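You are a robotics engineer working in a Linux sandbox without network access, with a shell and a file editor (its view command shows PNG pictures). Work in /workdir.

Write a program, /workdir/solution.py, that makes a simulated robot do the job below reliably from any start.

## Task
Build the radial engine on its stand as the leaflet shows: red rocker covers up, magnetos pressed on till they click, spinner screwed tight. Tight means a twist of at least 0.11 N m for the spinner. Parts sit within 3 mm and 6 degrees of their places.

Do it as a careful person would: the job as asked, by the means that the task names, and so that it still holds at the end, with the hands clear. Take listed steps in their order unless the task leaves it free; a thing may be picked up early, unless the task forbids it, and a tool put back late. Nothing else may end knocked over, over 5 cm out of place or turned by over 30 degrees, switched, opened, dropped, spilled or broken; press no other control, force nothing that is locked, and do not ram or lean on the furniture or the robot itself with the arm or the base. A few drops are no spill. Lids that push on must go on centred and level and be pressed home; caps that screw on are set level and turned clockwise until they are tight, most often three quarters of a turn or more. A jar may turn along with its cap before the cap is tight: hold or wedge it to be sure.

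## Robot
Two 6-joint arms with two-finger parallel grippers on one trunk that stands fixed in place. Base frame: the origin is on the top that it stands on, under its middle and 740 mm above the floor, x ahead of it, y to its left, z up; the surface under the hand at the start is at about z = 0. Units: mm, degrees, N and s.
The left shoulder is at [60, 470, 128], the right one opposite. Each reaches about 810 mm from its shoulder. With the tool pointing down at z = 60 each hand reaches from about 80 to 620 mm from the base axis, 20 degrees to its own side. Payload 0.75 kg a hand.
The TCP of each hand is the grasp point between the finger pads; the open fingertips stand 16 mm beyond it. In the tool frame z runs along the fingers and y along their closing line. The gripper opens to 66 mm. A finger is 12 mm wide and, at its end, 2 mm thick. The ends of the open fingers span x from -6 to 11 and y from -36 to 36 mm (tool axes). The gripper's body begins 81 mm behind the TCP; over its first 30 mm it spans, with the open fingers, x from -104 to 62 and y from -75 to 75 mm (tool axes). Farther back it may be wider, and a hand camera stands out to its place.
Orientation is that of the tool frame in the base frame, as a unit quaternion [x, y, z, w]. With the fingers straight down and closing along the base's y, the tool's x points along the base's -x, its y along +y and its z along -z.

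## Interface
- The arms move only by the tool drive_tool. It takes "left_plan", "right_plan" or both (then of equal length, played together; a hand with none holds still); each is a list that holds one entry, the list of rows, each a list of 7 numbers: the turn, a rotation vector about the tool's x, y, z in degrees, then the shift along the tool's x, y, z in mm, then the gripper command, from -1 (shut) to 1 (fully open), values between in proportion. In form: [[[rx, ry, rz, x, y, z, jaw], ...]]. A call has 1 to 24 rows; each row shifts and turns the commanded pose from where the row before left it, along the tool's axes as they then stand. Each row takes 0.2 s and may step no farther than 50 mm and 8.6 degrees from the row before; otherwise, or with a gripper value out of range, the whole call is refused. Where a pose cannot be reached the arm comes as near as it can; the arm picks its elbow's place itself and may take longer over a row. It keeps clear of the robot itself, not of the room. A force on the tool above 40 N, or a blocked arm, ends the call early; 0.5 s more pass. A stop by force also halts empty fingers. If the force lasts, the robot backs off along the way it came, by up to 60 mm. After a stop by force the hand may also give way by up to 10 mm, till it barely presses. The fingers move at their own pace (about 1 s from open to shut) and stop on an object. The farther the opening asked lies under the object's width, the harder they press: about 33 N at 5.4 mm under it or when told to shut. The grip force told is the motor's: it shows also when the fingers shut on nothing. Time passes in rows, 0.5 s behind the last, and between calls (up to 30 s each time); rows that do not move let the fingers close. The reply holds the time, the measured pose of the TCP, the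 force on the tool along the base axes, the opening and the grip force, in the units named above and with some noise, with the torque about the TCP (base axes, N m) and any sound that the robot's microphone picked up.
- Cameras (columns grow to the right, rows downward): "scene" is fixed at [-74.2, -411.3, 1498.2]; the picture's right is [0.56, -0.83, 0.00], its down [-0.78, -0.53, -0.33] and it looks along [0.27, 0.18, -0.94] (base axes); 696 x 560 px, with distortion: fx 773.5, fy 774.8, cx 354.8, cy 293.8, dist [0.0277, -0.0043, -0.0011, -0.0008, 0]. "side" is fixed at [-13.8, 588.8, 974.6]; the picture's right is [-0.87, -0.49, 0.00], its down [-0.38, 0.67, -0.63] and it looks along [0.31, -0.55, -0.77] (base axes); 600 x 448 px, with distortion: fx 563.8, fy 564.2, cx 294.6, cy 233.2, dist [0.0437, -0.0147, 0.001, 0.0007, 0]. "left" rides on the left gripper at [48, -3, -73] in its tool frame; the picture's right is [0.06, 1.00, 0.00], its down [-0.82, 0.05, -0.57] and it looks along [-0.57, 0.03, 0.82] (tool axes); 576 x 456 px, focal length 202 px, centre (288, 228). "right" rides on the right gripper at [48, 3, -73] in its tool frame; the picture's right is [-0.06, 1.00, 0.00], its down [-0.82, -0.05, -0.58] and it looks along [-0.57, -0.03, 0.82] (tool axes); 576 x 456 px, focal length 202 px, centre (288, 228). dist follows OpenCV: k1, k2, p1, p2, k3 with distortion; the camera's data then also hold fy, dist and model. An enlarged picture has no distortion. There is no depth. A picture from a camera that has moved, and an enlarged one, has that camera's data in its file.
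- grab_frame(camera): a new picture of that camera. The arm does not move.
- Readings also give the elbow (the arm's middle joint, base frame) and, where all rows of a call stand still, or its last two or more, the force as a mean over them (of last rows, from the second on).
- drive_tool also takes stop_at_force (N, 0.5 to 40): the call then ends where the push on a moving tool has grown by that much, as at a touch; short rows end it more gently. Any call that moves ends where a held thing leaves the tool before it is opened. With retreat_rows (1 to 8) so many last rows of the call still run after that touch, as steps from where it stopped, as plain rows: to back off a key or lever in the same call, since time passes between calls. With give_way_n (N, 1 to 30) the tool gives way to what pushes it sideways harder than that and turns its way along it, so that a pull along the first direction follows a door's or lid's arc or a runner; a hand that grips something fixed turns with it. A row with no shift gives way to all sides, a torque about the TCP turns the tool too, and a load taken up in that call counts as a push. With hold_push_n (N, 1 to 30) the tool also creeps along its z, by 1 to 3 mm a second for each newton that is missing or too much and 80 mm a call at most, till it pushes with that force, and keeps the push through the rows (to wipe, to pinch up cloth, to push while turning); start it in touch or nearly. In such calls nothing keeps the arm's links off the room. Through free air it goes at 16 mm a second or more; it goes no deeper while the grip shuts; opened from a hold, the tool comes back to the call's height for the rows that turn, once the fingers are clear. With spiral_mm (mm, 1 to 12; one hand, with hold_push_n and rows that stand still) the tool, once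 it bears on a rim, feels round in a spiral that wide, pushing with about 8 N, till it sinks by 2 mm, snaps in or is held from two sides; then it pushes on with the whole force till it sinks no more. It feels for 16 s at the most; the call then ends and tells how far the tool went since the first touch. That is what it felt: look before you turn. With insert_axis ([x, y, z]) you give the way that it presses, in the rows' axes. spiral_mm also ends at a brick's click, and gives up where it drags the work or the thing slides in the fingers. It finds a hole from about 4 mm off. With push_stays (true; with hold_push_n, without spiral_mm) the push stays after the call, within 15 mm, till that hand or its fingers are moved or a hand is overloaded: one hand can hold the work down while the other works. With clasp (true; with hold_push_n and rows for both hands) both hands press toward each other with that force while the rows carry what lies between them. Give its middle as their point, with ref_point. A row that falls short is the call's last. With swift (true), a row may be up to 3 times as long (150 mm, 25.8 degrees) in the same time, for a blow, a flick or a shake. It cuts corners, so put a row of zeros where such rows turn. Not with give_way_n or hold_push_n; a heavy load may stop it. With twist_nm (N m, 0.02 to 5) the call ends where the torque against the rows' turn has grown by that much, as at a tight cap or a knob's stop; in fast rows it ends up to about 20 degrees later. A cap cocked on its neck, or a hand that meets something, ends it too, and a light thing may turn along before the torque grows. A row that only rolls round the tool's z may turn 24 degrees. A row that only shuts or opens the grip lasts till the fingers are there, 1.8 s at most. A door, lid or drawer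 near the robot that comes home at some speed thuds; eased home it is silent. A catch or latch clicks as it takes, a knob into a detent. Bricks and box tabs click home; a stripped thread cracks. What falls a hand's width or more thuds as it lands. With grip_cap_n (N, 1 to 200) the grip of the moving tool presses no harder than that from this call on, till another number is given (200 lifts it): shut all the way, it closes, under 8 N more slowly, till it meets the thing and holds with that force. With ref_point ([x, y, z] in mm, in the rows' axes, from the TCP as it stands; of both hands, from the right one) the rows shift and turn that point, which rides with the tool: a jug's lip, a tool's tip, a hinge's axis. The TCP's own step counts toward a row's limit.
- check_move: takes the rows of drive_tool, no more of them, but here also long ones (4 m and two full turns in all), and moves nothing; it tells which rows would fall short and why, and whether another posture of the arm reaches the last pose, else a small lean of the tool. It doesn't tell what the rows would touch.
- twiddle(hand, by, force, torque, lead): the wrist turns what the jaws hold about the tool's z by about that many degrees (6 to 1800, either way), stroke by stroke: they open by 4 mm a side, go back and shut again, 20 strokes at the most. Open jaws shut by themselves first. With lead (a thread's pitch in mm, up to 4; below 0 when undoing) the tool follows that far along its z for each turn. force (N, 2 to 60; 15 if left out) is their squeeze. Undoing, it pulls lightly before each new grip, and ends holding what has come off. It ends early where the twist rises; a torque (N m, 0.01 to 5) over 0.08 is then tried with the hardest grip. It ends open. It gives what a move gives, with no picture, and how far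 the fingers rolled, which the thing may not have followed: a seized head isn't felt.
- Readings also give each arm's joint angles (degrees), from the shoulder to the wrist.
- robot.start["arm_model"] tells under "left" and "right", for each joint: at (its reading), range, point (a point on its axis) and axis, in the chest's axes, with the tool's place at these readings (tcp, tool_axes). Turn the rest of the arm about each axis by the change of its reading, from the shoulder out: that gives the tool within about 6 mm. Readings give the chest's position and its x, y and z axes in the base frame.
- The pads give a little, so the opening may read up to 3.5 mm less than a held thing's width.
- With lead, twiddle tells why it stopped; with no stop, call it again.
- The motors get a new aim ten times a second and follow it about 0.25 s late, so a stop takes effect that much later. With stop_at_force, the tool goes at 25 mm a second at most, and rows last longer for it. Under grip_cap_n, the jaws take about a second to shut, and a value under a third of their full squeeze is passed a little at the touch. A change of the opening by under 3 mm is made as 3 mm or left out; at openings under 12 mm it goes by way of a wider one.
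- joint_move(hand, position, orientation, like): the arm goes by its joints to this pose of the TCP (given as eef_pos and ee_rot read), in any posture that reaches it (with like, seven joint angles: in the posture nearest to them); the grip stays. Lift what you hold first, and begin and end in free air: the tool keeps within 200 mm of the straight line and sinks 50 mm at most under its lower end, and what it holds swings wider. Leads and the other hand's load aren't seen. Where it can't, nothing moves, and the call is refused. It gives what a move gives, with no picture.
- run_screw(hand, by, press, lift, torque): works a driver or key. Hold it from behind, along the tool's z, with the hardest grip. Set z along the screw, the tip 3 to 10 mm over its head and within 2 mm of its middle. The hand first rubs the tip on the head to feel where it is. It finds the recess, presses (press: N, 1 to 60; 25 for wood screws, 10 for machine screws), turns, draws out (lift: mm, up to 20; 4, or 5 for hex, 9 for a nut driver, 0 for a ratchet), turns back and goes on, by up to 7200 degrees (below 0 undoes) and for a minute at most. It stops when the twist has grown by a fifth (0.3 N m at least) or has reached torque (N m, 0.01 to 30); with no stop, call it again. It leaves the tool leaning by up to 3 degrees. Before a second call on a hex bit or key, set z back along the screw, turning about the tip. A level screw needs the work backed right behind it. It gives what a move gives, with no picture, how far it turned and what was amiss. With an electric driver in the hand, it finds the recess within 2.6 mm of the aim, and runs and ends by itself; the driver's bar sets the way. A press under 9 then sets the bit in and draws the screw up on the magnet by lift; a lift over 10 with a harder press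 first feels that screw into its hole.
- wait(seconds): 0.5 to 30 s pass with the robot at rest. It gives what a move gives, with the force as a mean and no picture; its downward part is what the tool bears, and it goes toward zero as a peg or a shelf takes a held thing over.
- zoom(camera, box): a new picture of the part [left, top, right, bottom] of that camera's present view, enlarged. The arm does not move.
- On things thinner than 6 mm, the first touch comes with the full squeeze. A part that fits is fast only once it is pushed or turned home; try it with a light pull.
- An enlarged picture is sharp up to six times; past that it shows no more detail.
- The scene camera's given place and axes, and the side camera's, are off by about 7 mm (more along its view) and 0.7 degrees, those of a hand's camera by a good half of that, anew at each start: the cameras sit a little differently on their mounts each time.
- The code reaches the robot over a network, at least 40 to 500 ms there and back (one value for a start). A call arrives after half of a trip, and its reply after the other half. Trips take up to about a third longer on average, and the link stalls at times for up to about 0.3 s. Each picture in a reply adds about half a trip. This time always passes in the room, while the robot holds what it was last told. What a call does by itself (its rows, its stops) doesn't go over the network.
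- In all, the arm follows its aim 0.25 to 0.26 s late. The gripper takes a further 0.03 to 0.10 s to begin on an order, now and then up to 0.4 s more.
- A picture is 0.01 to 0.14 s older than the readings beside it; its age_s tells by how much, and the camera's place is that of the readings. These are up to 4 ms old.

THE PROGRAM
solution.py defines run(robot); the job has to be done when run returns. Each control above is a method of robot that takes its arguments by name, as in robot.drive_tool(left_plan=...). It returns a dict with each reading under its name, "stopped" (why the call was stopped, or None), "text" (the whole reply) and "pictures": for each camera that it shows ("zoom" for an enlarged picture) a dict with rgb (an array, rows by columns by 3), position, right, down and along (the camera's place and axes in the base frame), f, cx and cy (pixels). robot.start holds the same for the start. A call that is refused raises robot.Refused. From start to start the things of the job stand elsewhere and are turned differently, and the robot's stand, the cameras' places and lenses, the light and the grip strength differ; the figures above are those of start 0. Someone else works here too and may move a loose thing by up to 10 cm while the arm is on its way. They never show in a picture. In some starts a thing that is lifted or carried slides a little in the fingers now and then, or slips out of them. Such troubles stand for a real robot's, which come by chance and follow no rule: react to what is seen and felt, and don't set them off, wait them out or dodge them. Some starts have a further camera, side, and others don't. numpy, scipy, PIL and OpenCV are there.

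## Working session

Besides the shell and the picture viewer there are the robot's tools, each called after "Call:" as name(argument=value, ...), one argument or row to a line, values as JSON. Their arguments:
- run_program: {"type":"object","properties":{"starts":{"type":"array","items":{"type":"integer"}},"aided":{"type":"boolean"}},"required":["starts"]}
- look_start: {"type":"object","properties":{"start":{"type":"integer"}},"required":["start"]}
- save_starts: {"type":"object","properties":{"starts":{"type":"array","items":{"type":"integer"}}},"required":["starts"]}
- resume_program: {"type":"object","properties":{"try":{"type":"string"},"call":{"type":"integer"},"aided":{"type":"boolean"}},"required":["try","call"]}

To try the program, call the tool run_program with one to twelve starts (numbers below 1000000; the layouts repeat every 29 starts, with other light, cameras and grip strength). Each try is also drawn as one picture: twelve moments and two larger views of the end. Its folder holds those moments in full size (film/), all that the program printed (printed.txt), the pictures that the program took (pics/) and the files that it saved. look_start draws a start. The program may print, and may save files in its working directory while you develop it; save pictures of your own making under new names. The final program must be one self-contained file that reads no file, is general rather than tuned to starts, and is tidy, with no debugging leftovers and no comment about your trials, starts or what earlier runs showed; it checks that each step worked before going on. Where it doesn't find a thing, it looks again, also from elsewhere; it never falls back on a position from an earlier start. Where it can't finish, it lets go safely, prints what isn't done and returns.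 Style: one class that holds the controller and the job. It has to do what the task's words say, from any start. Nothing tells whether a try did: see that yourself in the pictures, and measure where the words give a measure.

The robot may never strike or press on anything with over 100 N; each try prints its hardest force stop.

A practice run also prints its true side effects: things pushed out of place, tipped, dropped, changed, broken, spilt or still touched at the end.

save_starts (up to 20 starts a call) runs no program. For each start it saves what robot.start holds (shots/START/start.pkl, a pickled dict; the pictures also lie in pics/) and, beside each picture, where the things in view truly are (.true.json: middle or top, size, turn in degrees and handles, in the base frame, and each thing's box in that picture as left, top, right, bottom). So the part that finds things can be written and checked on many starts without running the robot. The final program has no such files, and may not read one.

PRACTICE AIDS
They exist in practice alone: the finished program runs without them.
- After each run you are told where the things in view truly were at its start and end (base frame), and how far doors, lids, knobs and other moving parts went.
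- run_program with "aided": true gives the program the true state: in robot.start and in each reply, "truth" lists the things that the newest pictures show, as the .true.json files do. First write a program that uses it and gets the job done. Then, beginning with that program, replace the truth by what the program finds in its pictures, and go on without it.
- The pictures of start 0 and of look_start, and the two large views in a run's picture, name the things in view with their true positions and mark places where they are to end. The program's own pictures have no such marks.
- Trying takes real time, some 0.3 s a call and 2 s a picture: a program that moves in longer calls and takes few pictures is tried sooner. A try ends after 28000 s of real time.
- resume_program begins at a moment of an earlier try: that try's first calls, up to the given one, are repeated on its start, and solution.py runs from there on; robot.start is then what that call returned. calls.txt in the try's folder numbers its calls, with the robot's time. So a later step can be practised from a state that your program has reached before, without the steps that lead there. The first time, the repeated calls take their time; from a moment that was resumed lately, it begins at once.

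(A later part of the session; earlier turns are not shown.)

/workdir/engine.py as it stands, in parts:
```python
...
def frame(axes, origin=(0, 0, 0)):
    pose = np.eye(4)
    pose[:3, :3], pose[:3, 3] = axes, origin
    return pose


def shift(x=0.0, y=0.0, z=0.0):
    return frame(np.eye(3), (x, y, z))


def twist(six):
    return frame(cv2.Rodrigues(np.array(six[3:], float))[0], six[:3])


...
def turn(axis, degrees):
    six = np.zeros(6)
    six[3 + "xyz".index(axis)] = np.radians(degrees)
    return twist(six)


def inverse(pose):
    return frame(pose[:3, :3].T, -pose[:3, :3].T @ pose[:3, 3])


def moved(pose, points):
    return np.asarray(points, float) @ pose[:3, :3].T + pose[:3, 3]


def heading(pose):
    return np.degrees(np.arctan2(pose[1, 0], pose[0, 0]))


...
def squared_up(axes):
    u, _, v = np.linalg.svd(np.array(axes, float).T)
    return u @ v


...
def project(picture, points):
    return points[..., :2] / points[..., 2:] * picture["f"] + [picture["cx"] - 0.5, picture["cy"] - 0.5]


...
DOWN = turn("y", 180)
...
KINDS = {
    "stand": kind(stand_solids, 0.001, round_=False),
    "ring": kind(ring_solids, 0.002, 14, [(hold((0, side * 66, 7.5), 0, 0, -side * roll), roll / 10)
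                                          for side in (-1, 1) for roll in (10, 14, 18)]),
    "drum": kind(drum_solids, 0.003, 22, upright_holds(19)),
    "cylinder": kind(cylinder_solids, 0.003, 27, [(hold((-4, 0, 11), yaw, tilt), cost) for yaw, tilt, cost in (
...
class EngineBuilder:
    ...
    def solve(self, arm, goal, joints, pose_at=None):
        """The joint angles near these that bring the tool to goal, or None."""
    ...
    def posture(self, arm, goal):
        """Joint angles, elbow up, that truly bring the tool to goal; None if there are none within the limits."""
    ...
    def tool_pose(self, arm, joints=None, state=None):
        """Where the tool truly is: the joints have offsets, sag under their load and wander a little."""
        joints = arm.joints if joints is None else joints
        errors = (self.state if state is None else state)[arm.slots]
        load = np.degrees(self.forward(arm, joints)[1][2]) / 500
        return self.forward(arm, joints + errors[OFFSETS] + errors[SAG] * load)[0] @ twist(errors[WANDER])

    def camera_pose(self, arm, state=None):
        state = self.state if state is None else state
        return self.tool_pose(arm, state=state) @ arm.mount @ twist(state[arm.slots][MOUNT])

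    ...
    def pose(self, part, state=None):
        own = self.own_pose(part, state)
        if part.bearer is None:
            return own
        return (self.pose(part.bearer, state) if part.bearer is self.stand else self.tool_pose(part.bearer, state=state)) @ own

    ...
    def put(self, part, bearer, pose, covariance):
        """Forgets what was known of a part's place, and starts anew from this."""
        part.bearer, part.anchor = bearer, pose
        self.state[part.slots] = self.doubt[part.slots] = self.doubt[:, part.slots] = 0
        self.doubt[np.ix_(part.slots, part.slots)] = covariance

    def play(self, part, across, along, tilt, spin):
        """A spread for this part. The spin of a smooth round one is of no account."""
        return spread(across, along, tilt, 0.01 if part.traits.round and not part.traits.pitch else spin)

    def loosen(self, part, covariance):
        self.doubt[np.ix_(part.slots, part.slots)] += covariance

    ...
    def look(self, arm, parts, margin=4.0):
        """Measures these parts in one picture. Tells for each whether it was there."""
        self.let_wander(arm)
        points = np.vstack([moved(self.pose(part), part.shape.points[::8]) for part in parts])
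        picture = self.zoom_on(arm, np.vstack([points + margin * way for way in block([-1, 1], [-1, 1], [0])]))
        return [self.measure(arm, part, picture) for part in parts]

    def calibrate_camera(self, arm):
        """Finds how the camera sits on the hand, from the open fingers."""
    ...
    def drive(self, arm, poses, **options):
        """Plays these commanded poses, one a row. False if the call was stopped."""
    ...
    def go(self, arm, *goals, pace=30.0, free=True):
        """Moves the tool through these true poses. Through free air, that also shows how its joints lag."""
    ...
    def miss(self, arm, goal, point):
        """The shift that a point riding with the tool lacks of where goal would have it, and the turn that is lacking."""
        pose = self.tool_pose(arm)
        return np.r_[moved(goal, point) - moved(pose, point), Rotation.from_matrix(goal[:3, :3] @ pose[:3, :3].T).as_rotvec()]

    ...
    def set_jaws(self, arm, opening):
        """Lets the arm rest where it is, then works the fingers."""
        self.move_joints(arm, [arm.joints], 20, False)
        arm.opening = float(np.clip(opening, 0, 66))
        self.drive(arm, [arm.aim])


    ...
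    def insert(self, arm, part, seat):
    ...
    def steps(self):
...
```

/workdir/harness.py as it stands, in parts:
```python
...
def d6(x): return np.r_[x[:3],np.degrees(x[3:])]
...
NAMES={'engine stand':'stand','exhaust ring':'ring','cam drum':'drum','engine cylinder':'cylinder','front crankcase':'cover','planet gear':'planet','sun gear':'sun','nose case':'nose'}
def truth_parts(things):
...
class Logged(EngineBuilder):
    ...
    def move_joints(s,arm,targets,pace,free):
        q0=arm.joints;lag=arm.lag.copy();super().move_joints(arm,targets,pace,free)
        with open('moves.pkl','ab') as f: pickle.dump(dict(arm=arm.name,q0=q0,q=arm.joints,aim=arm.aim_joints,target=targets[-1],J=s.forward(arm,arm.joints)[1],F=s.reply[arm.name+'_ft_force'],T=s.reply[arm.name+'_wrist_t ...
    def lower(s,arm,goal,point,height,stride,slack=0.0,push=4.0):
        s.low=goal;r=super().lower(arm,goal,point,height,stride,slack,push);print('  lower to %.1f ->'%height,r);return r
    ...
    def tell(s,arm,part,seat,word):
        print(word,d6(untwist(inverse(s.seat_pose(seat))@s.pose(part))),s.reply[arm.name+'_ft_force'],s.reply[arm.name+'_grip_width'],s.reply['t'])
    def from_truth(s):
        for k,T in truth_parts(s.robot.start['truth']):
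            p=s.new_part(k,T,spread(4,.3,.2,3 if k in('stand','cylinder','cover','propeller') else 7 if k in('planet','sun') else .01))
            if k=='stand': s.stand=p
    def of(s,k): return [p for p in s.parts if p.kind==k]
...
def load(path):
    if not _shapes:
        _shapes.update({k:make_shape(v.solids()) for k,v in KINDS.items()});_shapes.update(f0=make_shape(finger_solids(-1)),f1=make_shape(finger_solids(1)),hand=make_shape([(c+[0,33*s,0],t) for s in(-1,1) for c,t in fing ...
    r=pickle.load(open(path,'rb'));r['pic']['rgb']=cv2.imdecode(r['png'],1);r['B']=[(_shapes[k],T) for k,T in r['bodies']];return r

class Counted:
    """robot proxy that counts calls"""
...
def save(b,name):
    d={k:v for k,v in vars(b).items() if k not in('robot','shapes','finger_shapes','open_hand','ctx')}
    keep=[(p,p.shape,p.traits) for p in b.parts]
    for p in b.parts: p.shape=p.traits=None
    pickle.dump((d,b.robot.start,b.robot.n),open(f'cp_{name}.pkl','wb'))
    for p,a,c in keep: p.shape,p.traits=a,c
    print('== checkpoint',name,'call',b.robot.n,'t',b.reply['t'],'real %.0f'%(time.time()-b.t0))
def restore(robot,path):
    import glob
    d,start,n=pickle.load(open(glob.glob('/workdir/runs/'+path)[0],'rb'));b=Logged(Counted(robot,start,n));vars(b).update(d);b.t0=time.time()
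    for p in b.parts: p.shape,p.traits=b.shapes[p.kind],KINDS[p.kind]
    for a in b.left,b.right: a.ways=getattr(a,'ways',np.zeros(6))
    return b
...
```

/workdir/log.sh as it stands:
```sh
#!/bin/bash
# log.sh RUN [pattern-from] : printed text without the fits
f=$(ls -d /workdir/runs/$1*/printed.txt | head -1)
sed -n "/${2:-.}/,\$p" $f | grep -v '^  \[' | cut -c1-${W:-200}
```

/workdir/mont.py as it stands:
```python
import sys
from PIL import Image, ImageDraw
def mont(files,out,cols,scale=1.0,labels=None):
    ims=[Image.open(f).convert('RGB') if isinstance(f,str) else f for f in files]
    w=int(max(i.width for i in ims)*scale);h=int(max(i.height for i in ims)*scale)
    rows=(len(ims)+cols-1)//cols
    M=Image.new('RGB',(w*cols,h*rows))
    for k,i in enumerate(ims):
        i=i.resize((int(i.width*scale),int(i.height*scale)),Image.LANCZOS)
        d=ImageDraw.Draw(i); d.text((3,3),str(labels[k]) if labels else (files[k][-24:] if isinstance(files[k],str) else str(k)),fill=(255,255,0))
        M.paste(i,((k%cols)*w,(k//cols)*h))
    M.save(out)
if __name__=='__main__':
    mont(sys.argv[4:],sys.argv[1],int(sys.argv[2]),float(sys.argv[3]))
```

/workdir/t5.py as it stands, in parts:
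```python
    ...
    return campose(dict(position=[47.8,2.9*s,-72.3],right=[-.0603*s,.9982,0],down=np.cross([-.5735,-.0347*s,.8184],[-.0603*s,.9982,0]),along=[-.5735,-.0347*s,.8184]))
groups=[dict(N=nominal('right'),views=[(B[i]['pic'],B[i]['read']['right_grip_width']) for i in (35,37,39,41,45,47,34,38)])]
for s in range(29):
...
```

View /workdir/v/a.png

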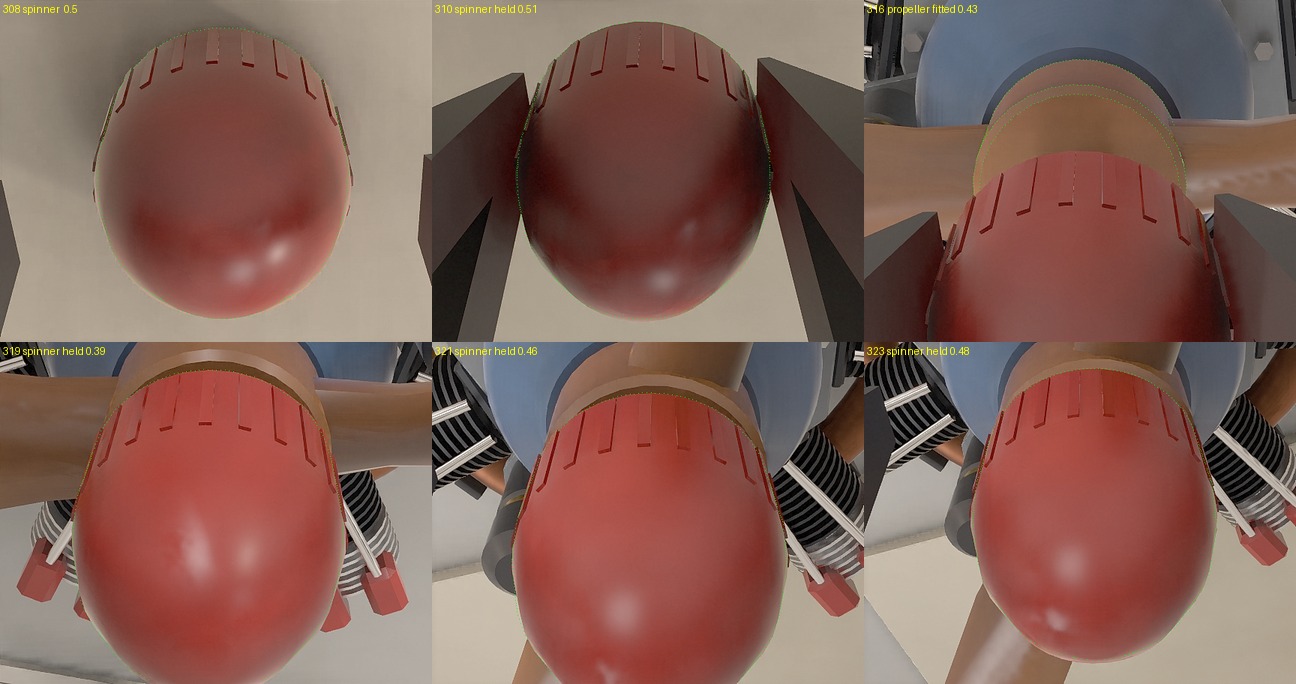

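```bash
cd /workdir && cat > solution.py <<'EOF'
import sys; sys.path.insert(0,'/workdir')
from harness import *
def run(robot):
    b=restore(robot,'021*/cp_on.pkl');arm=b.right
    k,seat=b.steps()[18];part=b.of(k)[0]
    b.set_jaws(arm,44);pose=b.pose(part);arm.held=None
    b.put(part,b.stand,shift(z=(inverse(b.pose(b.stand))@pose)[2,3]),b.play(part,.3,1,.3,0))
    for stroke in range(4):
        b.go(arm,shift(z=22)@b.tool_pose(arm),pace=8,free=False)
        q=arm.joints.copy();q[5]=-165;b.move_joints(arm,[q],20,True)
        b.loosen(part,b.play(part,.3,2,.3,0));b.look(arm,[b.stand]);b.look(arm,[part]);b.tell(arm,part,seat,'seen')
        goal=shift(*moved(b.pose(part),[0,0,0]))@turn('z',heading(b.tool_pose(arm))+180)@KINDS[k].holds[0][0]
        b.lower(arm,goal,np.array([0,0,12.]),0,4)
        b.set_jaws(arm,0);print('width',b.reply['right_grip_width'])
        stop=False
        for i in range(11):
            poses=[arm.aim@turn('z',10*(j+1)) for j in range(3)]
            ok=b.drive(arm,poses,twist_nm=0.15);arm.aim_joints=b.solve(arm,arm.aim,arm.joints)
            print('  roll %.1f lag %.2f'%(arm.joints[5],arm.aim_joints[5]-arm.joints[5]),b.reply['right_wrist_torque'],b.reply['right_ft_force'],d6(b.miss(arm,goal,np.array([0,0,12.])))[:5])
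            if not ok: stop=True;break
        if stop: save(b,'stop')
        b.set_jaws(arm,44)
        if stop: break
    b.go(arm,shift(z=22)@b.tool_pose(arm),pace=8,free=False)
    b.loosen(part,b.play(part,.3,2,.3,0));b.look(arm,[b.stand]);b.look(arm,[part]);b.tell(arm,part,seat,'seen')
EOF
```

```text
(no output)
```

Call:
resume_program(
  try="021_start24",
  call=789,
  aided=true,
)

```text
start 24: the program ran to its end; ended at 1225 s after 98 calls; force stops 0; side effects: none; picture: runs/022_start24/film.png
truly, at the start (base frame, mm): engine stand middle [341.0, -196.0, 75.0], turned -104.0 degrees; exhaust ring middle [282.0, -373.0, 15.0], turned -90.0 degrees; cam drum middle [282.0, -373.0, 20.0], turned -90.0 degrees; engine cylinder middle [190.0, -12.0, 24.0], turned -76.0 degrees; engine cylinder middle [168.0, 80.0, 24.0], turned -76.0 degrees; engine cylinder middle [255.0, 4.0, 24.0], turned -76.0 degrees; engine cylinder middle [232.0, 95.0, 24.0], turned -76.0 degrees; engine cylinder middle [319.0, 20.0, 24.0], turned -76.0 degrees; engine cylinder middle [296.0, 111.0, 24.0], turned -76.0 degrees; engine cylinder middle [383.0, 36.0, 24.0], turned -76.0 degrees; front crankcase middle [432.0, -351.0, 23.0], turned -90.0 degrees; planet gear middle [329.0, -501.0, 14.0], turned -90.0 degrees; planet gear middle [377.0, -501.0, 14.0], turned -90.0 degrees; planet gear middle [425.0, -501.0, 14.0], turned -90.0 degrees; sun gear middle [473.0, -500.0, 19.0], turned -90.0 degrees; nose case middle [371.0, 131.0, 24.0], turned -76.0 degrees
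truly, at the end (base frame, mm): engine stand middle [341.0, -182.0, 75.0], turned -122.0 degrees; exhaust ring middle [341.0, -182.0, 41.0], turned 72.0 degrees; engine cylinder middle [391.0, -213.0, 64.0], turned -32.0 degrees; engine cylinder middle [309.0, -132.0, 64.0], turned 122.0 degrees; engine cylinder middle [397.0, -162.0, 64.0], turned 20.0 degrees; engine cylinder middle [282.0, -175.0, 64.0], turned 174.0 degrees; engine cylinder middle [361.0, -126.0, 64.0], turned 71.0 degrees; engine cylinder middle [348.0, -241.0, 64.0], turned -83.0 degrees; engine cylinder middle [299.0, -224.0, 64.0], turned -135.0 degrees; front crankcase middle [339.0, -181.0, 85.0], turned -122.0 degrees; nose case middle [341.0, -182.0, 104.0], turned -19.0 degrees; propeller middle [341.0, -182.0, 128.0], turned -92.0 degrees; magneto middle [337.0, -143.0, 98.0], turned -173.0 degrees; magneto middle [304.0, -195.0, 98.0], turned -70.0 degrees; spinner middle [341.0, -182.0, 152.0], turned -2.0 degrees; tower trestle middle [388.0, 420.0, 56.0], turned -90.0 degrees
[-2.7, -2.1, 0.3] [ 1.8  -1.48  1.73 -0.54  0.08]
  roll 104.2 lag 0.49 [0.13, -0.13, 0.06] [-0.8, 0.9, 0.1] [ 1.2  -2.15  1.81 -0.38  0.09]
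  roll 134.3 lag 0.41 [0.02, -0.19, 0.02] [3.2, 3.7, 0.6] [ 0.06 -2.1   1.89 -0.34  0.22]
  roll 164.1 lag 0.60 [-0.12, -0.03, 0.02] [4.6, 5.1, 1.2] [-0.58 -1.46  2.18 -0.28  0.22]
  [330] t=1203.4 stand  score 0.21 n220 tw [-0.26  0.05 -0.11  0.02  0.04 -0.17] sd [0.2 0.2 0.4 0.1 0.1 0.1] 0.3s
  [331] t=1203.4 stand  score 0.22 n220 tw [-0.3   0.1  -0.29  0.05  0.05 -0.43] sd [6.  6.  0.5 0.3 0.3 6. ] 0.3s
  [332] t=1203.4 spinner fitted score 0.43 n221 tw [-0.11 -0.01 -1.06 -0.02 -0.24 -0.  ] sd [0.4 0.4 2.1 0.4 0.4 0.1] 0.1s
  [333] t=1203.4 spinner fitted score 0.43 n232 tw [ 0.04 -0.15 -3.02  2.54  1.27  0.  ] sd [2.  2.  4.5 5.  5.  0.1] 0.1s
seen [ 0.07  0.17  2.6  -2.82 -2.07  0.  ] [4.1, 2.7, 3.8] 44.4 1203.4
   s -4.0 | -0.00  0.25   14.9 |  0.48  0.08  0.37 | F [2.0, 1.2, 4.3] w 44.4
   s -4.0 | -0.33  0.90   11.1 |  0.13  0.12  0.37 | F [1.7, 1.4, 5.2] w 44.4
   s -4.0 |  0.18  0.77    6.9 |  0.02  0.09  0.38 | F [1.3, 1.0, 5.5] w 44.4
   s -4.0 |  0.48 -0.32    2.9 |  0.13  0.11  0.38 | F [1.7, 1.1, 4.7] w 44.4
   s -2.9 |  0.38 -0.32    0.2 |  0.13  0.11  0.38 | F [1.1, 0.4, 4.2] w 44.4
  lower to 0.0 -> True
width 28.5
  roll -135.5 lag 0.36 [0.43, -0.25, 0.01] [2.6, 2.2, 1.7] [-1.13 -0.14  0.77 -0.29 -0.02]
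  roll -105.8 lag 0.73 [0.44, -0.33, 0.02] [-0.6, -0.5, 0.9] [-0.86  0.59  0.89 -0.08 -0.17]
  roll -76.8 lag 1.69 [0.06, -0.05, 0.22] [0.5, -0.1, 2.2] [ 0.23  0.34  0.9   0.07 -0.17]
  roll -46.9 lag 1.83 [0.14, -0.29, 0.27] [-4.3, -2.9, 0.9] [ 3.75 -0.07  1.47  0.93 -0.2 ]
   STOPPED 882 drive_tool stopped in row 3 (right hand): the torque grew by the amount asked; the commanded pose is now the measured one
  roll -20.6 lag 0.00 [-0.2, -0.08, -0.25] [0.7, 1.7, 0.8] [ 5.32 -4.96  1.1   0.33 -0.62]
== checkpoint stop call 882 t 1219.8 real 303
  [334] t=1223.8 stand  score 0.03 n307 tw [ 0.31 -1.36  0.59 -0.2  -0.12 -0.18] sd [0.6 0.6 0.5 0.2 0.2 0.2] 0.3s
  [335] t=1223.8 stand  score 0.01 n385 tw [ -9.37 -11.25   0.43   0.18  -0.19   1.47] sd [6.  6.  0.6 0.3 0.3 6. ] 0.3s
  [336] t=1223.8 spinner fitted score 0.07 n237 tw [-0.35 -0.42  0.58 -0.03  0.02 -0.01] sd [0.6 0.6 2.1 0.4 0.4 0.2] 0.1s
  [337] t=1223.8 spinner fitted score 0.27 n212 tw [ -3.13  -4.23   1.33   6.65 -16.98   0.01] sd [2.1 2.1 4.5 5.  5.  0.2] 0.1s
seen [ -2.95  -3.75   3.92   3.99 -19.13   0.  ] [1.3, 1.3, -5.3] 44.0 1223.8
```

```bash
cd /workdir && W=170 ./log.sh 022 | grep -v '^   s'
```

```text
seen [-0.05  0.26  6.16 -2.83 -1.96 -0.  ] [3.1, 1.8, 1.1] 44.0 1088.2
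  lower to 0.0 -> True
width 27.8
  roll -136.2 lag 0.54 [0.33, -0.24, 0.07] [2.4, 2.1, 0.0] [-0.41  0.12  1.07  0.02 -0.1 ]
  roll -106.3 lag 0.56 [0.42, -0.33, 0.04] [0.2, -0.3, 1.8] [-0.59  0.34  1.06 -0.07 -0.07]
  roll -76.4 lag 0.72 [0.29, -0.44, 0.06] [1.4, 1.0, 1.5] [-0.37  0.49  1.18  0.07 -0.05]
  roll -46.5 lag 0.80 [0.18, -0.46, 0.06] [-0.8, 0.4, -0.3] [-0.12  0.63  1.28  0.06  0.02]
  roll -16.4 lag 0.67 [0.11, -0.41, 0.06] [-1.2, -1.3, 0.0] [0.65 0.54 1.31 0.32 0.31]
  roll 13.6 lag 0.70 [-0.3, 0.09, 0.04] [-1.3, 1.1, -0.1] [1.09 0.22 1.51 0.39 0.27]
  roll 43.7 lag 0.58 [-0.12, 0.06, 0.09] [-1.8, -1.7, -0.1] [ 1.13 -0.16  1.9  -0.34 -0.21]
  roll 73.7 lag 0.55 [-0.11, 0.06, 0.09] [-0.7, -0.1, -0.5] [ 0.99 -0.52  1.99 -0.29 -0.1 ]
  roll 103.6 lag 0.61 [-0.23, 0.04, 0.05] [1.2, 2.2, 1.7] [ 0.97 -0.85  2.18 -0.18 -0.09]
  roll 133.7 lag 0.53 [-0.17, 0.17, 0.03] [-1.6, -1.1, 0.0] [ 0.61 -0.9   2.27 -0.25 -0.11]
  roll 163.5 lag 0.79 [0.01, -0.08, 0.08] [-4.7, -4.6, -0.2] [ 0.17 -0.89  2.06 -0.33 -0.12]
seen [-0.17  0.27  4.76 -2.93 -1.87 -0.  ] [0.3, 0.7, 1.0] 43.7 1127.9
  lower to 0.0 -> True
width 27.0
  roll -134.6 lag 0.47 [0.24, -0.18, 0.05] [1.7, 1.1, 0.8] [0.17 0.34 1.26 0.06 0.06]
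  roll -104.3 lag 0.18 [0.46, -0.29, 0.03] [1.0, 1.3, -0.4] [ 0.44  0.46  1.37  0.13 -0.01]
  roll -74.6 lag 0.48 [0.45, -0.38, 0.02] [-4.0, -2.8, -0.5] [ 0.74  0.43  1.48  0.3  -0.02]
  roll -44.8 lag 0.69 [0.38, -0.39, 0.05] [-2.6, -2.8, -0.5] [ 0.95  0.46  1.48  0.36 -0.11]
  roll -14.4 lag 0.27 [0.25, -0.36, 0.06] [-3.7, -3.7, -1.6] [1.06 0.11 1.58 0.36 0.05]
  roll 15.5 lag 0.35 [-0.05, 0.16, 0.05] [-2.0, -1.5, -0.6] [ 1.11 -0.15  1.69  0.34  0.28]
  roll 45.6 lag 0.26 [0.0, 0.06, 0.06] [-2.1, -1.8, 0.1] [ 0.75 -0.48  1.88 -0.31 -0.04]
  roll 75.6 lag 0.21 [0.37, -0.17, 0.06] [-1.7, -2.5, -0.2] [ 0.51 -0.58  1.99 -0.17 -0.21]
  roll 105.4 lag 0.45 [0.1, 0.04, 0.03] [2.1, 1.6, -0.2] [ 0.23 -0.64  2.08 -0.17 -0.22]
  roll 135.4 lag 0.36 [0.03, -0.07, 0.06] [-0.1, 0.0, -3.1] [ 0.2  -0.38  2.27 -0.01 -0.05]
  roll 165.2 lag 0.59 [0.1, -0.1, 0.05] [-2.5, -2.8, 0.6] [ 0.08 -0.04  2.47  0.04 -0.05]
seen [ 0.12  0.21  3.54 -2.8  -1.82 -0.  ] [0.5, 0.8, -0.1] 44.0 1166.5
  lower to 0.0 -> True
width 28.9
  roll -135.9 lag 0.65 [0.4, -0.14, 0.0] [0.5, -0.3, -0.3] [-0.75  0.06  1.   -0.15 -0.09]
  roll -105.5 lag 0.29 [0.48, -0.28, 0.0] [-0.4, -1.8, 0.1] [-0.59  1.22  1.22  0.14 -0.1 ]
  roll -75.8 lag 0.57 [0.39, -0.38, 0.03] [0.3, 0.3, 2.4] [ 0.    1.49  1.34  0.31 -0.1 ]
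  roll -46.0 lag 0.70 [0.26, -0.46, 0.07] [0.9, 0.9, 1.6] [ 0.72  1.44  1.05  0.47 -0.03]
  roll -15.8 lag 0.56 [0.17, -0.45, 0.06] [-1.0, -0.3, 0.1] [ 1.34  0.48  1.05  0.52 -0.  ]
  roll 14.1 lag 0.58 [-0.02, 0.24, 0.06] [1.2, 0.7, 0.7] [ 2.25 -0.29  1.47  0.92  0.14]
  roll 43.8 lag 0.90 [-0.14, 0.08, 0.07] [-1.6, -1.0, -0.2] [ 2.28 -1.02  1.66 -0.78 -0.07]
  roll 74.3 lag 0.36 [0.32, 0.2, -0.02] [-2.7, -2.1, 0.3] [ 1.8  -1.48  1.73 -0.54  0.08]
  roll 104.2 lag 0.49 [0.13, -0.13, 0.06] [-0.8, 0.9, 0.1] [ 1.2  -2.15  1.81 -0.38  0.09]
  roll 134.3 lag 0.41 [0.02, -0.19, 0.02] [3.2, 3.7, 0.6] [ 0.06 -2.1   1.89 -0.34  0.22]
  roll 164.1 lag 0.60 [-0.12, -0.03, 0.02] [4.6, 5.1, 1.2] [-0.58 -1.46  2.18 -0.28  0.22]
seen [ 0.07  0.17  2.6  -2.82 -2.07  0.  ] [4.1, 2.7, 3.8] 44.4 1203.4
  lower to 0.0 -> True
width 28.5
  roll -135.5 lag 0.36 [0.43, -0.25, 0.01] [2.6, 2.2, 1.7] [-1.13 -0.14  0.77 -0.29 -0.02]
  roll -105.8 lag 0.73 [0.44, -0.33, 0.02] [-0.6, -0.5, 0.9] [-0.86  0.59  0.89 -0.08 -0.17]
  roll -76.8 lag 1.69 [0.06, -0.05, 0.22] [0.5, -0.1, 2.2] [ 0.23  0.34  0.9   0.07 -0.17]
  roll -46.9 lag 1.83 [0.14, -0.29, 0.27] [-4.3, -2.9, 0.9] [ 3.75 -0.07  1.47  0.93 -0.2 ]
   STOPPED 882 drive_tool stopped in row 3 (right hand): the torque grew by the amount asked; the commanded pose is now the measured one
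  roll -20.6 lag 0.00 [-0.2, -0.08, -0.25] [0.7, 1.7, 0.8] [ 5.32 -4.96  1.1   0.33 -0.62]
== checkpoint stop call 882 t 1219.8 real 303
seen [ -2.95  -3.75   3.92   3.99 -19.13   0.  ] [1.3, 1.3, -5.3] 44.0 1223.8
```

```bash
cd /workdir && cat > solution.py <<'EOF'
import sys; sys.path.insert(0,'/workdir')
from harness import *
def over(x,y,h,yaw=0,tilt=-6): return shift(x,y,h)@turn('z',yaw)@turn('y',-tilt)@DOWN@shift(-48,0,73)
def run(robot):
    b=Logged(Counted(robot));b.from_truth();R=b.right;L=b.left;out=dict(truth=[(p.kind,b.pose(p)) for p in b.parts],views=[])
    def shoot(arm,name):
        pics=[dict(robot.zoom(camera=arm.name,box=box)['pictures']['zoom']) for box in ([0,0,288,228],[288,0,576,228])]
        out['views'].append(dict(name=name,pics=pics,cam=b.camera_pose(arm),joints=arm.joints))
    b.calibrate_camera(R)
    for a in L,R:
        p=b.tool_pose(a);b.go(a,shift(z=max(0,250-p[2,3]))@p)
    b.go(L,shift(290,420,260)@DOWN)
    b.go(R,over(320,-250,450));shoot(R,'mid');q=R.joints
    for yaw,tilt,h in ((0,0,45),(70,0,30)):
        g=shift(*b.pose(b.stand)[:2,3],150+h)@turn('z',yaw)@turn('y',-tilt)@DOWN
        b.go(R,g);b.go(R,g);b.look(R,[b.stand],12)
    b.go(R,over(320,-430,450));shoot(R,'right')
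    now=R.joints;R.joints=q;out['views'][0]['cam0']=out['views'][0]['cam'];out['views'][0]['cam']=b.camera_pose(R);R.joints=now
    pickle.dump(out,open('views.pkl','wb'))
EOF
```

```text
(no output)
```

Call:
run_program(
  starts=[0,2,5],
  aided=true,
)

```text
start 0: the program crashed; ended at 12 s after 13 calls; force stops 0; side effects: none; picture: runs/023_start0/film.png
truly, at the start (base frame, mm): engine stand middle [332.0, -189.0, 75.0], turned -109.0 degrees; exhaust ring middle [290.0, -427.0, 15.0], turned -91.0 degrees; cam drum middle [290.0, -427.0, 20.0], turned -91.0 degrees; engine cylinder middle [198.0, -39.0, 24.0], turned -79.0 degrees; engine cylinder middle [180.0, 53.0, 24.0], turned -79.0 degrees; engine cylinder middle [263.0, -27.0, 24.0], turned -79.0 degrees; engine cylinder middle [245.0, 66.0, 24.0], turned -79.0 degrees; engine cylinder middle [328.0, -14.0, 24.0], turned -79.0 degrees; engine cylinder middle [310.0, 78.0, 24.0], turned -79.0 degrees; engine cylinder middle [393.0, -2.0, 24.0], turned -79.0 degrees; front crankcase middle [441.0, -409.0, 23.0], turned -91.0 degrees; planet gear middle [333.0, -556.0, 14.0], turned -91.0 degrees; planet gear middle [381.0, -557.0, 14.0], turned -91.0 degrees; planet gear middle [429.0, -558.0, 14.0], turned -91.0 degrees; sun gear middle [477.0, -560.0, 19.0], turned -91.0 degrees; nose case middle [386.0, 94.0, 24.0], turned -79.0 degrees
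truly, at the end (base frame, mm): engine stand middle [332.0, -189.0, 75.0], turned -109.0 degrees; exhaust ring middle [290.0, -427.0, 15.0], turned -91.0 degrees; cam drum middle [290.0, -427.0, 20.0], turned -91.0 degrees; engine cylinder middle [198.0, -39.0, 24.0], turned -79.0 degrees; engine cylinder middle [180.0, 53.0, 24.0], turned -79.0 degrees; engine cylinder middle [263.0, -27.0, 24.0], turned -79.0 degrees; engine cylinder middle [245.0, 66.0, 24.0], turned -79.0 degrees; engine cylinder middle [328.0, -14.0, 24.0], turned -79.0 degrees; engine cylinder middle [310.0, 78.0, 24.0], turned -79.0 degrees; engine cylinder middle [393.0, -2.0, 24.0], turned -79.0 degrees; front crankcase middle [441.0, -409.0, 23.0], turned -91.0 degrees; planet gear middle [333.0, -556.0, 14.0], turned -91.0 degrees; planet gear middle [381.0, -557.0, 14.0], turned -91.0 degrees; planet gear middle [429.0, -558.0, 14.0], turned -91.0 degrees; sun gear middle [477.0, -560.0, 19.0], turned -91.0 degrees; nose case middle [386.0, 94.0, 24.0], turned -79.0 degrees
  [0] t=0.0 hand  score 0.38 n535 tw [ 3.51 -0.75 -2.51  0.16  0.19 -0.14] sd [3.1 2.6 3.6 0.3 0.3 0.3] 0.1s
  [1] t=7.6 stand  score 0.33 n2099 tw [13.19 -0.99  0.77 -1.61 -2.14 -1.21] sd [17.8 15.4 12.3  2.2  2.8  3.7] 0.4s
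  [2] t=7.6 stand  score 0.33 n2103 tw [13.2  -1.    0.76 -1.62 -2.15 -1.21] sd [18.7 16.5 12.3  2.2  2.8  7. ] 0.3s
  [3] t=11.7 stand  score 0.35 n2102 tw [-0.27  0.26 -0.16 -0.04  0.1   0.03] sd [1.  1.1 0.6 0.3 0.3 0.2] 0.2s
  [4] t=11.7 stand  score 0.35 n2112 tw [-0.27  0.25 -0.16 -0.05  0.1   0.03] sd [6.1 6.1 0.7 0.4 0.4 6. ] 0.3s
Traceback (most recent call last):
  File "solution.py", line 17, in run
    b.go(R,over(320,-430,450));shoot(R,'right')
    ~~~~^^^^^^^^^^^^^^^^^^^^^^
  File "/workdir/engine.py", line 775, in go
    raise Stuck("a pose is out of reach")
engine.Stuck: a pose is out of reach

start 2: the program crashed; ended at 1 s after 1 calls; force stops 0; side effects: none; picture: runs/023_start2/film.png
truly, at the start (base frame, mm): engine stand middle [324.0, -226.0, 75.0], turned -96.0 degrees; exhaust ring middle [275.0, -430.0, 15.0], turned -83.0 degrees; cam drum middle [275.0, -430.0, 20.0], turned -83.0 degrees; engine cylinder middle [218.0, -6.0, 24.0], turned -102.0 degrees; engine cylinder middle [238.0, 86.0, 24.0], turned -102.0 degrees; engine cylinder middle [282.0, -20.0, 24.0], turned -102.0 degrees; engine cylinder middle [302.0, 72.0, 24.0], turned -102.0 degrees; engine cylinder middle [346.0, -34.0, 24.0], turned -102.0 degrees; engine cylinder middle [367.0, 57.0, 24.0], turned -102.0 degrees; engine cylinder middle [411.0, -49.0, 24.0], turned -102.0 degrees; front crankcase middle [422.0, -391.0, 23.0], turned -83.0 degrees; planet gear middle [336.0, -552.0, 14.0], turned -83.0 degrees; planet gear middle [383.0, -546.0, 14.0], turned -83.0 degrees; planet gear middle [431.0, -541.0, 14.0], turned -83.0 degrees; sun gear middle [479.0, -535.0, 19.0], turned -83.0 degrees; nose case middle [443.0, 42.0, 24.0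], turned -102.0 degrees
truly, at the end (base frame, mm): engine stand middle [324.0, -226.0, 75.0], turned -96.0 degrees; exhaust ring middle [275.0, -430.0, 15.0], turned -83.0 degrees; cam drum middle [275.0, -430.0, 20.0], turned -83.0 degrees; engine cylinder middle [218.0, -6.0, 24.0], turned -102.0 degrees; engine cylinder middle [238.0, 86.0, 24.0], turned -102.0 degrees; engine cylinder middle [282.0, -20.0, 24.0], turned -102.0 degrees; engine cylinder middle [302.0, 72.0, 24.0], turned -102.0 degrees; engine cylinder middle [346.0, -34.0, 24.0], turned -102.0 degrees; engine cylinder middle [367.0, 57.0, 24.0], turned -102.0 degrees; engine cylinder middle [411.0, -49.0, 24.0], turned -102.0 degrees; front crankcase middle [422.0, -391.0, 23.0], turned -83.0 degrees; planet gear middle [336.0, -552.0, 14.0], turned -83.0 degrees; planet gear middle [383.0, -546.0, 14.0], turned -83.0 degrees; planet gear middle [431.0, -541.0, 14.0], turned -83.0 degrees; sun gear middle [479.0, -535.0, 19.0], turned -83.0 degrees; nose case middle [443.0, 42.0, 24.0], turned -102.0 degrees
  [0] t=0.0 hand  score 0.37 n466 tw [-3.05 -0.1   6.53 -0.19 -0.03 -0.08] sd [3.1 2.6 3.6 0.3 0.3 0.3] 0.1s
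Traceback (most recent call last):
  File "solution.py", line 11, in run
    p=b.tool_pose(a);b.go(a,shift(z=max(0,250-p[2,3]))@p)
                     ~~~~^^^^^^^^^^^^^^^^^^^^^^^^^^^^^^^^
  File "/workdir/engine.py", line 775, in go
    raise Stuck("a pose is out of reach")
engine.Stuck: a pose is out of reach

start 5: the program crashed; ended at 5 s after 4 calls; force stops 0; side effects: none; picture: runs/023_start5/film.png
truly, at the start (base frame, mm): engine stand middle [376.0, -210.0, 75.0], turned -92.0 degrees; exhaust ring middle [270.0, -379.0, 15.0], turned -91.0 degrees; cam drum middle [270.0, -379.0, 20.0], turned -91.0 degrees; engine cylinder middle [131.0, -38.0, 24.0], turned -94.0 degrees; engine cylinder middle [138.0, 56.0, 24.0], turned -94.0 degrees; engine cylinder middle [197.0, -43.0, 24.0], turned -94.0 degrees; engine cylinder middle [204.0, 51.0, 24.0], turned -94.0 degrees; engine cylinder middle [263.0, -48.0, 24.0], turned -94.0 degrees; engine cylinder middle [270.0, 46.0, 24.0], turned -94.0 degrees; engine cylinder middle [329.0, -53.0, 24.0], turned -94.0 degrees; front crankcase middle [420.0, -360.0, 23.0], turned -91.0 degrees; planet gear middle [313.0, -508.0, 14.0], turned -91.0 degrees; planet gear middle [361.0, -509.0, 14.0], turned -91.0 degrees; planet gear middle [409.0, -510.0, 14.0], turned -91.0 degrees; sun gear middle [457.0, -511.0, 19.0], turned -91.0 degrees; nose case middle [348.0, 41.0, 24.0], turned -94.0 degrees
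truly, at the end (base frame, mm): engine stand middle [376.0, -210.0, 75.0], turned -92.0 degrees; exhaust ring middle [270.0, -379.0, 15.0], turned -91.0 degrees; cam drum middle [270.0, -379.0, 20.0], turned -91.0 degrees; engine cylinder middle [131.0, -38.0, 24.0], turned -94.0 degrees; engine cylinder middle [138.0, 56.0, 24.0], turned -94.0 degrees; engine cylinder middle [197.0, -43.0, 24.0], turned -94.0 degrees; engine cylinder middle [204.0, 51.0, 24.0], turned -94.0 degrees; engine cylinder middle [263.0, -48.0, 24.0], turned -94.0 degrees; engine cylinder middle [270.0, 46.0, 24.0], turned -94.0 degrees; engine cylinder middle [329.0, -53.0, 24.0], turned -94.0 degrees; front crankcase middle [420.0, -360.0, 23.0], turned -91.0 degrees; planet gear middle [313.0, -508.0, 14.0], turned -91.0 degrees; planet gear middle [361.0, -509.0, 14.0], turned -91.0 degrees; planet gear middle [409.0, -510.0, 14.0], turned -91.0 degrees; sun gear middle [457.0, -511.0, 19.0], turned -91.0 degrees; nose case middle [348.0, 41.0, 24.0], turned -94.0 degrees
  [0] t=0.0 hand  score 0.42 n482 tw [-5.13 -2.39  4.19 -0.08 -0.22 -0.06] sd [3.1 2.6 3.6 0.3 0.3 0.3] 0.1s
Traceback (most recent call last):
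  File "solution.py", line 13, in run
    b.go(R,over(320,-250,450));shoot(R,'mid');q=R.joints
    ~~~~^^^^^^^^^^^^^^^^^^^^^^
  File "/workdir/engine.py", line 775, in go
    raise Stuck("a pose is out of reach")
engine.Stuck: a pose is out of reach
```

```bash
cd /workdir && cat > off.py <<'EOF'
from harness import *
def offline(n):
    st=pickle.load(open(f'/workdir/shots/{n}/start.pkl','rb'));return EngineBuilder(Record(start=st))
EOF
python3 - <<'EOF'
from off import *
b=offline(0);print(b.right.limits.T,b.right.pivots)
def over(x,y,h,yaw=0,tilt=-6): return shift(x,y,h)@turn('z',yaw)@turn('y',-tilt)@DOWN@shift(-48,0,73)
for h in (350,400,450):
  for tilt in (-6,0,8):
    print(h,tilt,[ (lambda q:None if q is None else int(q[4]))(b.posture(b.right,over(x,y,h,0,tilt))) for x,y in ((320,-430),(270,-430),(320,-250),(280,-200),(250,-100))])
for n in range(29):
    s=pickle.load(open(f'shots/{n}/start.pkl','rb'));print(n,np.round(s['left_eef_pos']),np.round(s['right_eef_pos']),end=' | ' if n%3<2 else '\n')
EOF
```

```text
[[-175. -104.    2. -175. -105. -175.]
 [ 175.   70.  178.  175.  126.  175.]] [[  59.9 -470.    80.1]
 [  59.9 -470.   128.1]
 [  90.7 -446.6  431.5]
 [ 239.8 -332.9  501.1]
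 [ 314.4 -276.1  535.9]
 [ 313.3 -277.1  431.2]]
350 -6 [103, 103, 104, 104, 109]
350 0 [98, 98, 100, 100, 106]
350 8 [91, 92, 94, 95, 101]
400 -6 [113, 112, 115, 115, 123]
400 0 [108, 108, 111, 111, 120]
400 8 [101, 101, 105, 106, 115]
450 -6 [None, 123, None, None, None]
450 0 [119, 118, None, None, None]
450 8 [112, 111, 118, 119, None]
0 [395. 469. 203.] [ 312. -278.  336.] | 1 [395. 471. 203.] [ 305. -331.  311.] | 2 [350.  45. 223.] [ 413. -379.  267.]
3 [289.   5. 223.] [ 308. -339.  270.] | 4 [284.  49. 275.] [ 339. -243.  260.] | 5 [395. 470. 203.] [ 297. -294.  324.]
6 [287.  20. 223.] [ 329. -258.  271.] | 7 [344.  74. 223.] [ 280. -215.  296.] | 8 [348.  55. 224.] [ 353. -222.  226.]
9 [351.  36. 224.] [ 314. -277.  331.] | 10 [351.  36. 223.] [ 282. -213.  311.] | 11 [396. 470. 244.] [ 348. -297.  249.]
12 [349.  49. 224.] [ 312. -277.  252.] | 13 [344.  75. 245.] [ 354. -220.  226.] | 14 [397. 471. 297.] [ 316. -356.  303.]
15 [288.   6. 223.] [ 361. -446.  323.] | 16 [351.  33. 220.] [ 376. -264.  225.] | 17 [396. 471. 204.] [ 325. -419.  335.]
18 [345.  73. 253.] [ 342. -240.  253.] | 19 [343.  76. 224.] [ 284. -210.  294.] | 20 [285.  46. 263.] [ 272. -226.  316.]
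21 [288.   2. 224.] [ 360. -410.  302.] | 22 [288.   3. 224.] [ 317. -373.  290.] | 23 [350.  47. 223.] [ 271. -227.  311.]
24 [351.  32. 223.] [ 335. -250.  249.] | 25 [351.  40. 223.] [ 328. -259.  250.] | 26 [349.  50. 224.] [ 432. -389.  226.]
27 [350.  39. 223.] [ 323. -265.  259.] | 28 [350.  41. 223.] [ 370. -350.  292.] | 
```

```bash
cd /workdir && cat > views.py <<'EOF'
from harness import *
import glob
from scipy.optimize import least_squares
def shot(n,cam):
    st=pickle.load(open(f'/workdir/shots/{n}/start.pkl','rb'));pic=dict(st['pictures'][cam])
    tr={c:json.load(open(f'/workdir/shots/{n}/pics/000_{c}.true.json')) for c in st['pictures']}
    get=lambda t:t if isinstance(t,list) else t['things']
    T=frame(squared_up([pic['right'],pic['down'],pic['along']]),pic['position']);P=[];U=[]
    for t in get(tr[cam]):
        if t['name'] in NAMES and 'box' in t:
            b=np.array(t['box'],float)
            if b[0]>2 and b[1]>2 and b[2]<573 and b[3]<453: P.append(t['centre']);U.append((b[:2]+b[2:])/2)
    allt={}
    for c in tr:
        for t in get(tr[c]): allt[(t['name'],tuple(np.round(t['centre'])))]=t
    if len(P)>=4:
        r=least_squares(lambda x:np.r_[(project(pic,moved(inverse(T@twist(x)),P))-U).ravel(),x[:3]/4,x[3:]*10],np.zeros(6),loss='soft_l1');T=T@twist(r.x)
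    else: return None
    return pic,T,truth_parts(allt.values())
EOF
python3 - <<'EOF'
import json
print(json.dumps(json.load(open('/workdir/shots/0/pics/000_right.true.json')))[:500])
from views import *
from PIL import Image
from mont import mont
ims=[];lab=[]
for n in (0,2,5,8,19,22):
    r=shot(n,'right')
    if r is None: continue
    pic,T,parts=r;im=pic['rgb'].copy()
    for k,P in parts:
        u=project(pic,moved(inverse(T),[moved(P,[0,0,12])]))[0].round().astype(int)
        if 0<=u[0]<576 and 0<=u[1]<456: im[u[1],u[0]]=(0,255,0)
    ims.append(Image.fromarray(im[:260]));lab.append(n)
mont(ims,'v/a.png',2,1.1,lab)
EOF
```

```text
{"time_s": 0.0, "things": [{"name": "engine stand", "centre": [332.0, -189.0, 75.0], "size": [124.0, 124.0, 150.0], "yaw": -109.0, "tilt": 0, "foot_top_z": [0.0, 150.0], "box": [292, 69, 385, 167]}, {"name": "exhaust ring", "centre": [290.0, -427.0, 15.0], "size": [146.0, 146.0, 14.0], "yaw": -91.0, "tilt": 0, "foot_top_z": [8.0, 22.0], "box": [138, 38, 234, 146]}, {"name": "cam drum", "centre": [290.0, -427.0, 20.0], "size": [44.0, 44.0, 23.0], "yaw": -91.0, "tilt": 0, "foot_top_z": [8.0, 31.0]
```

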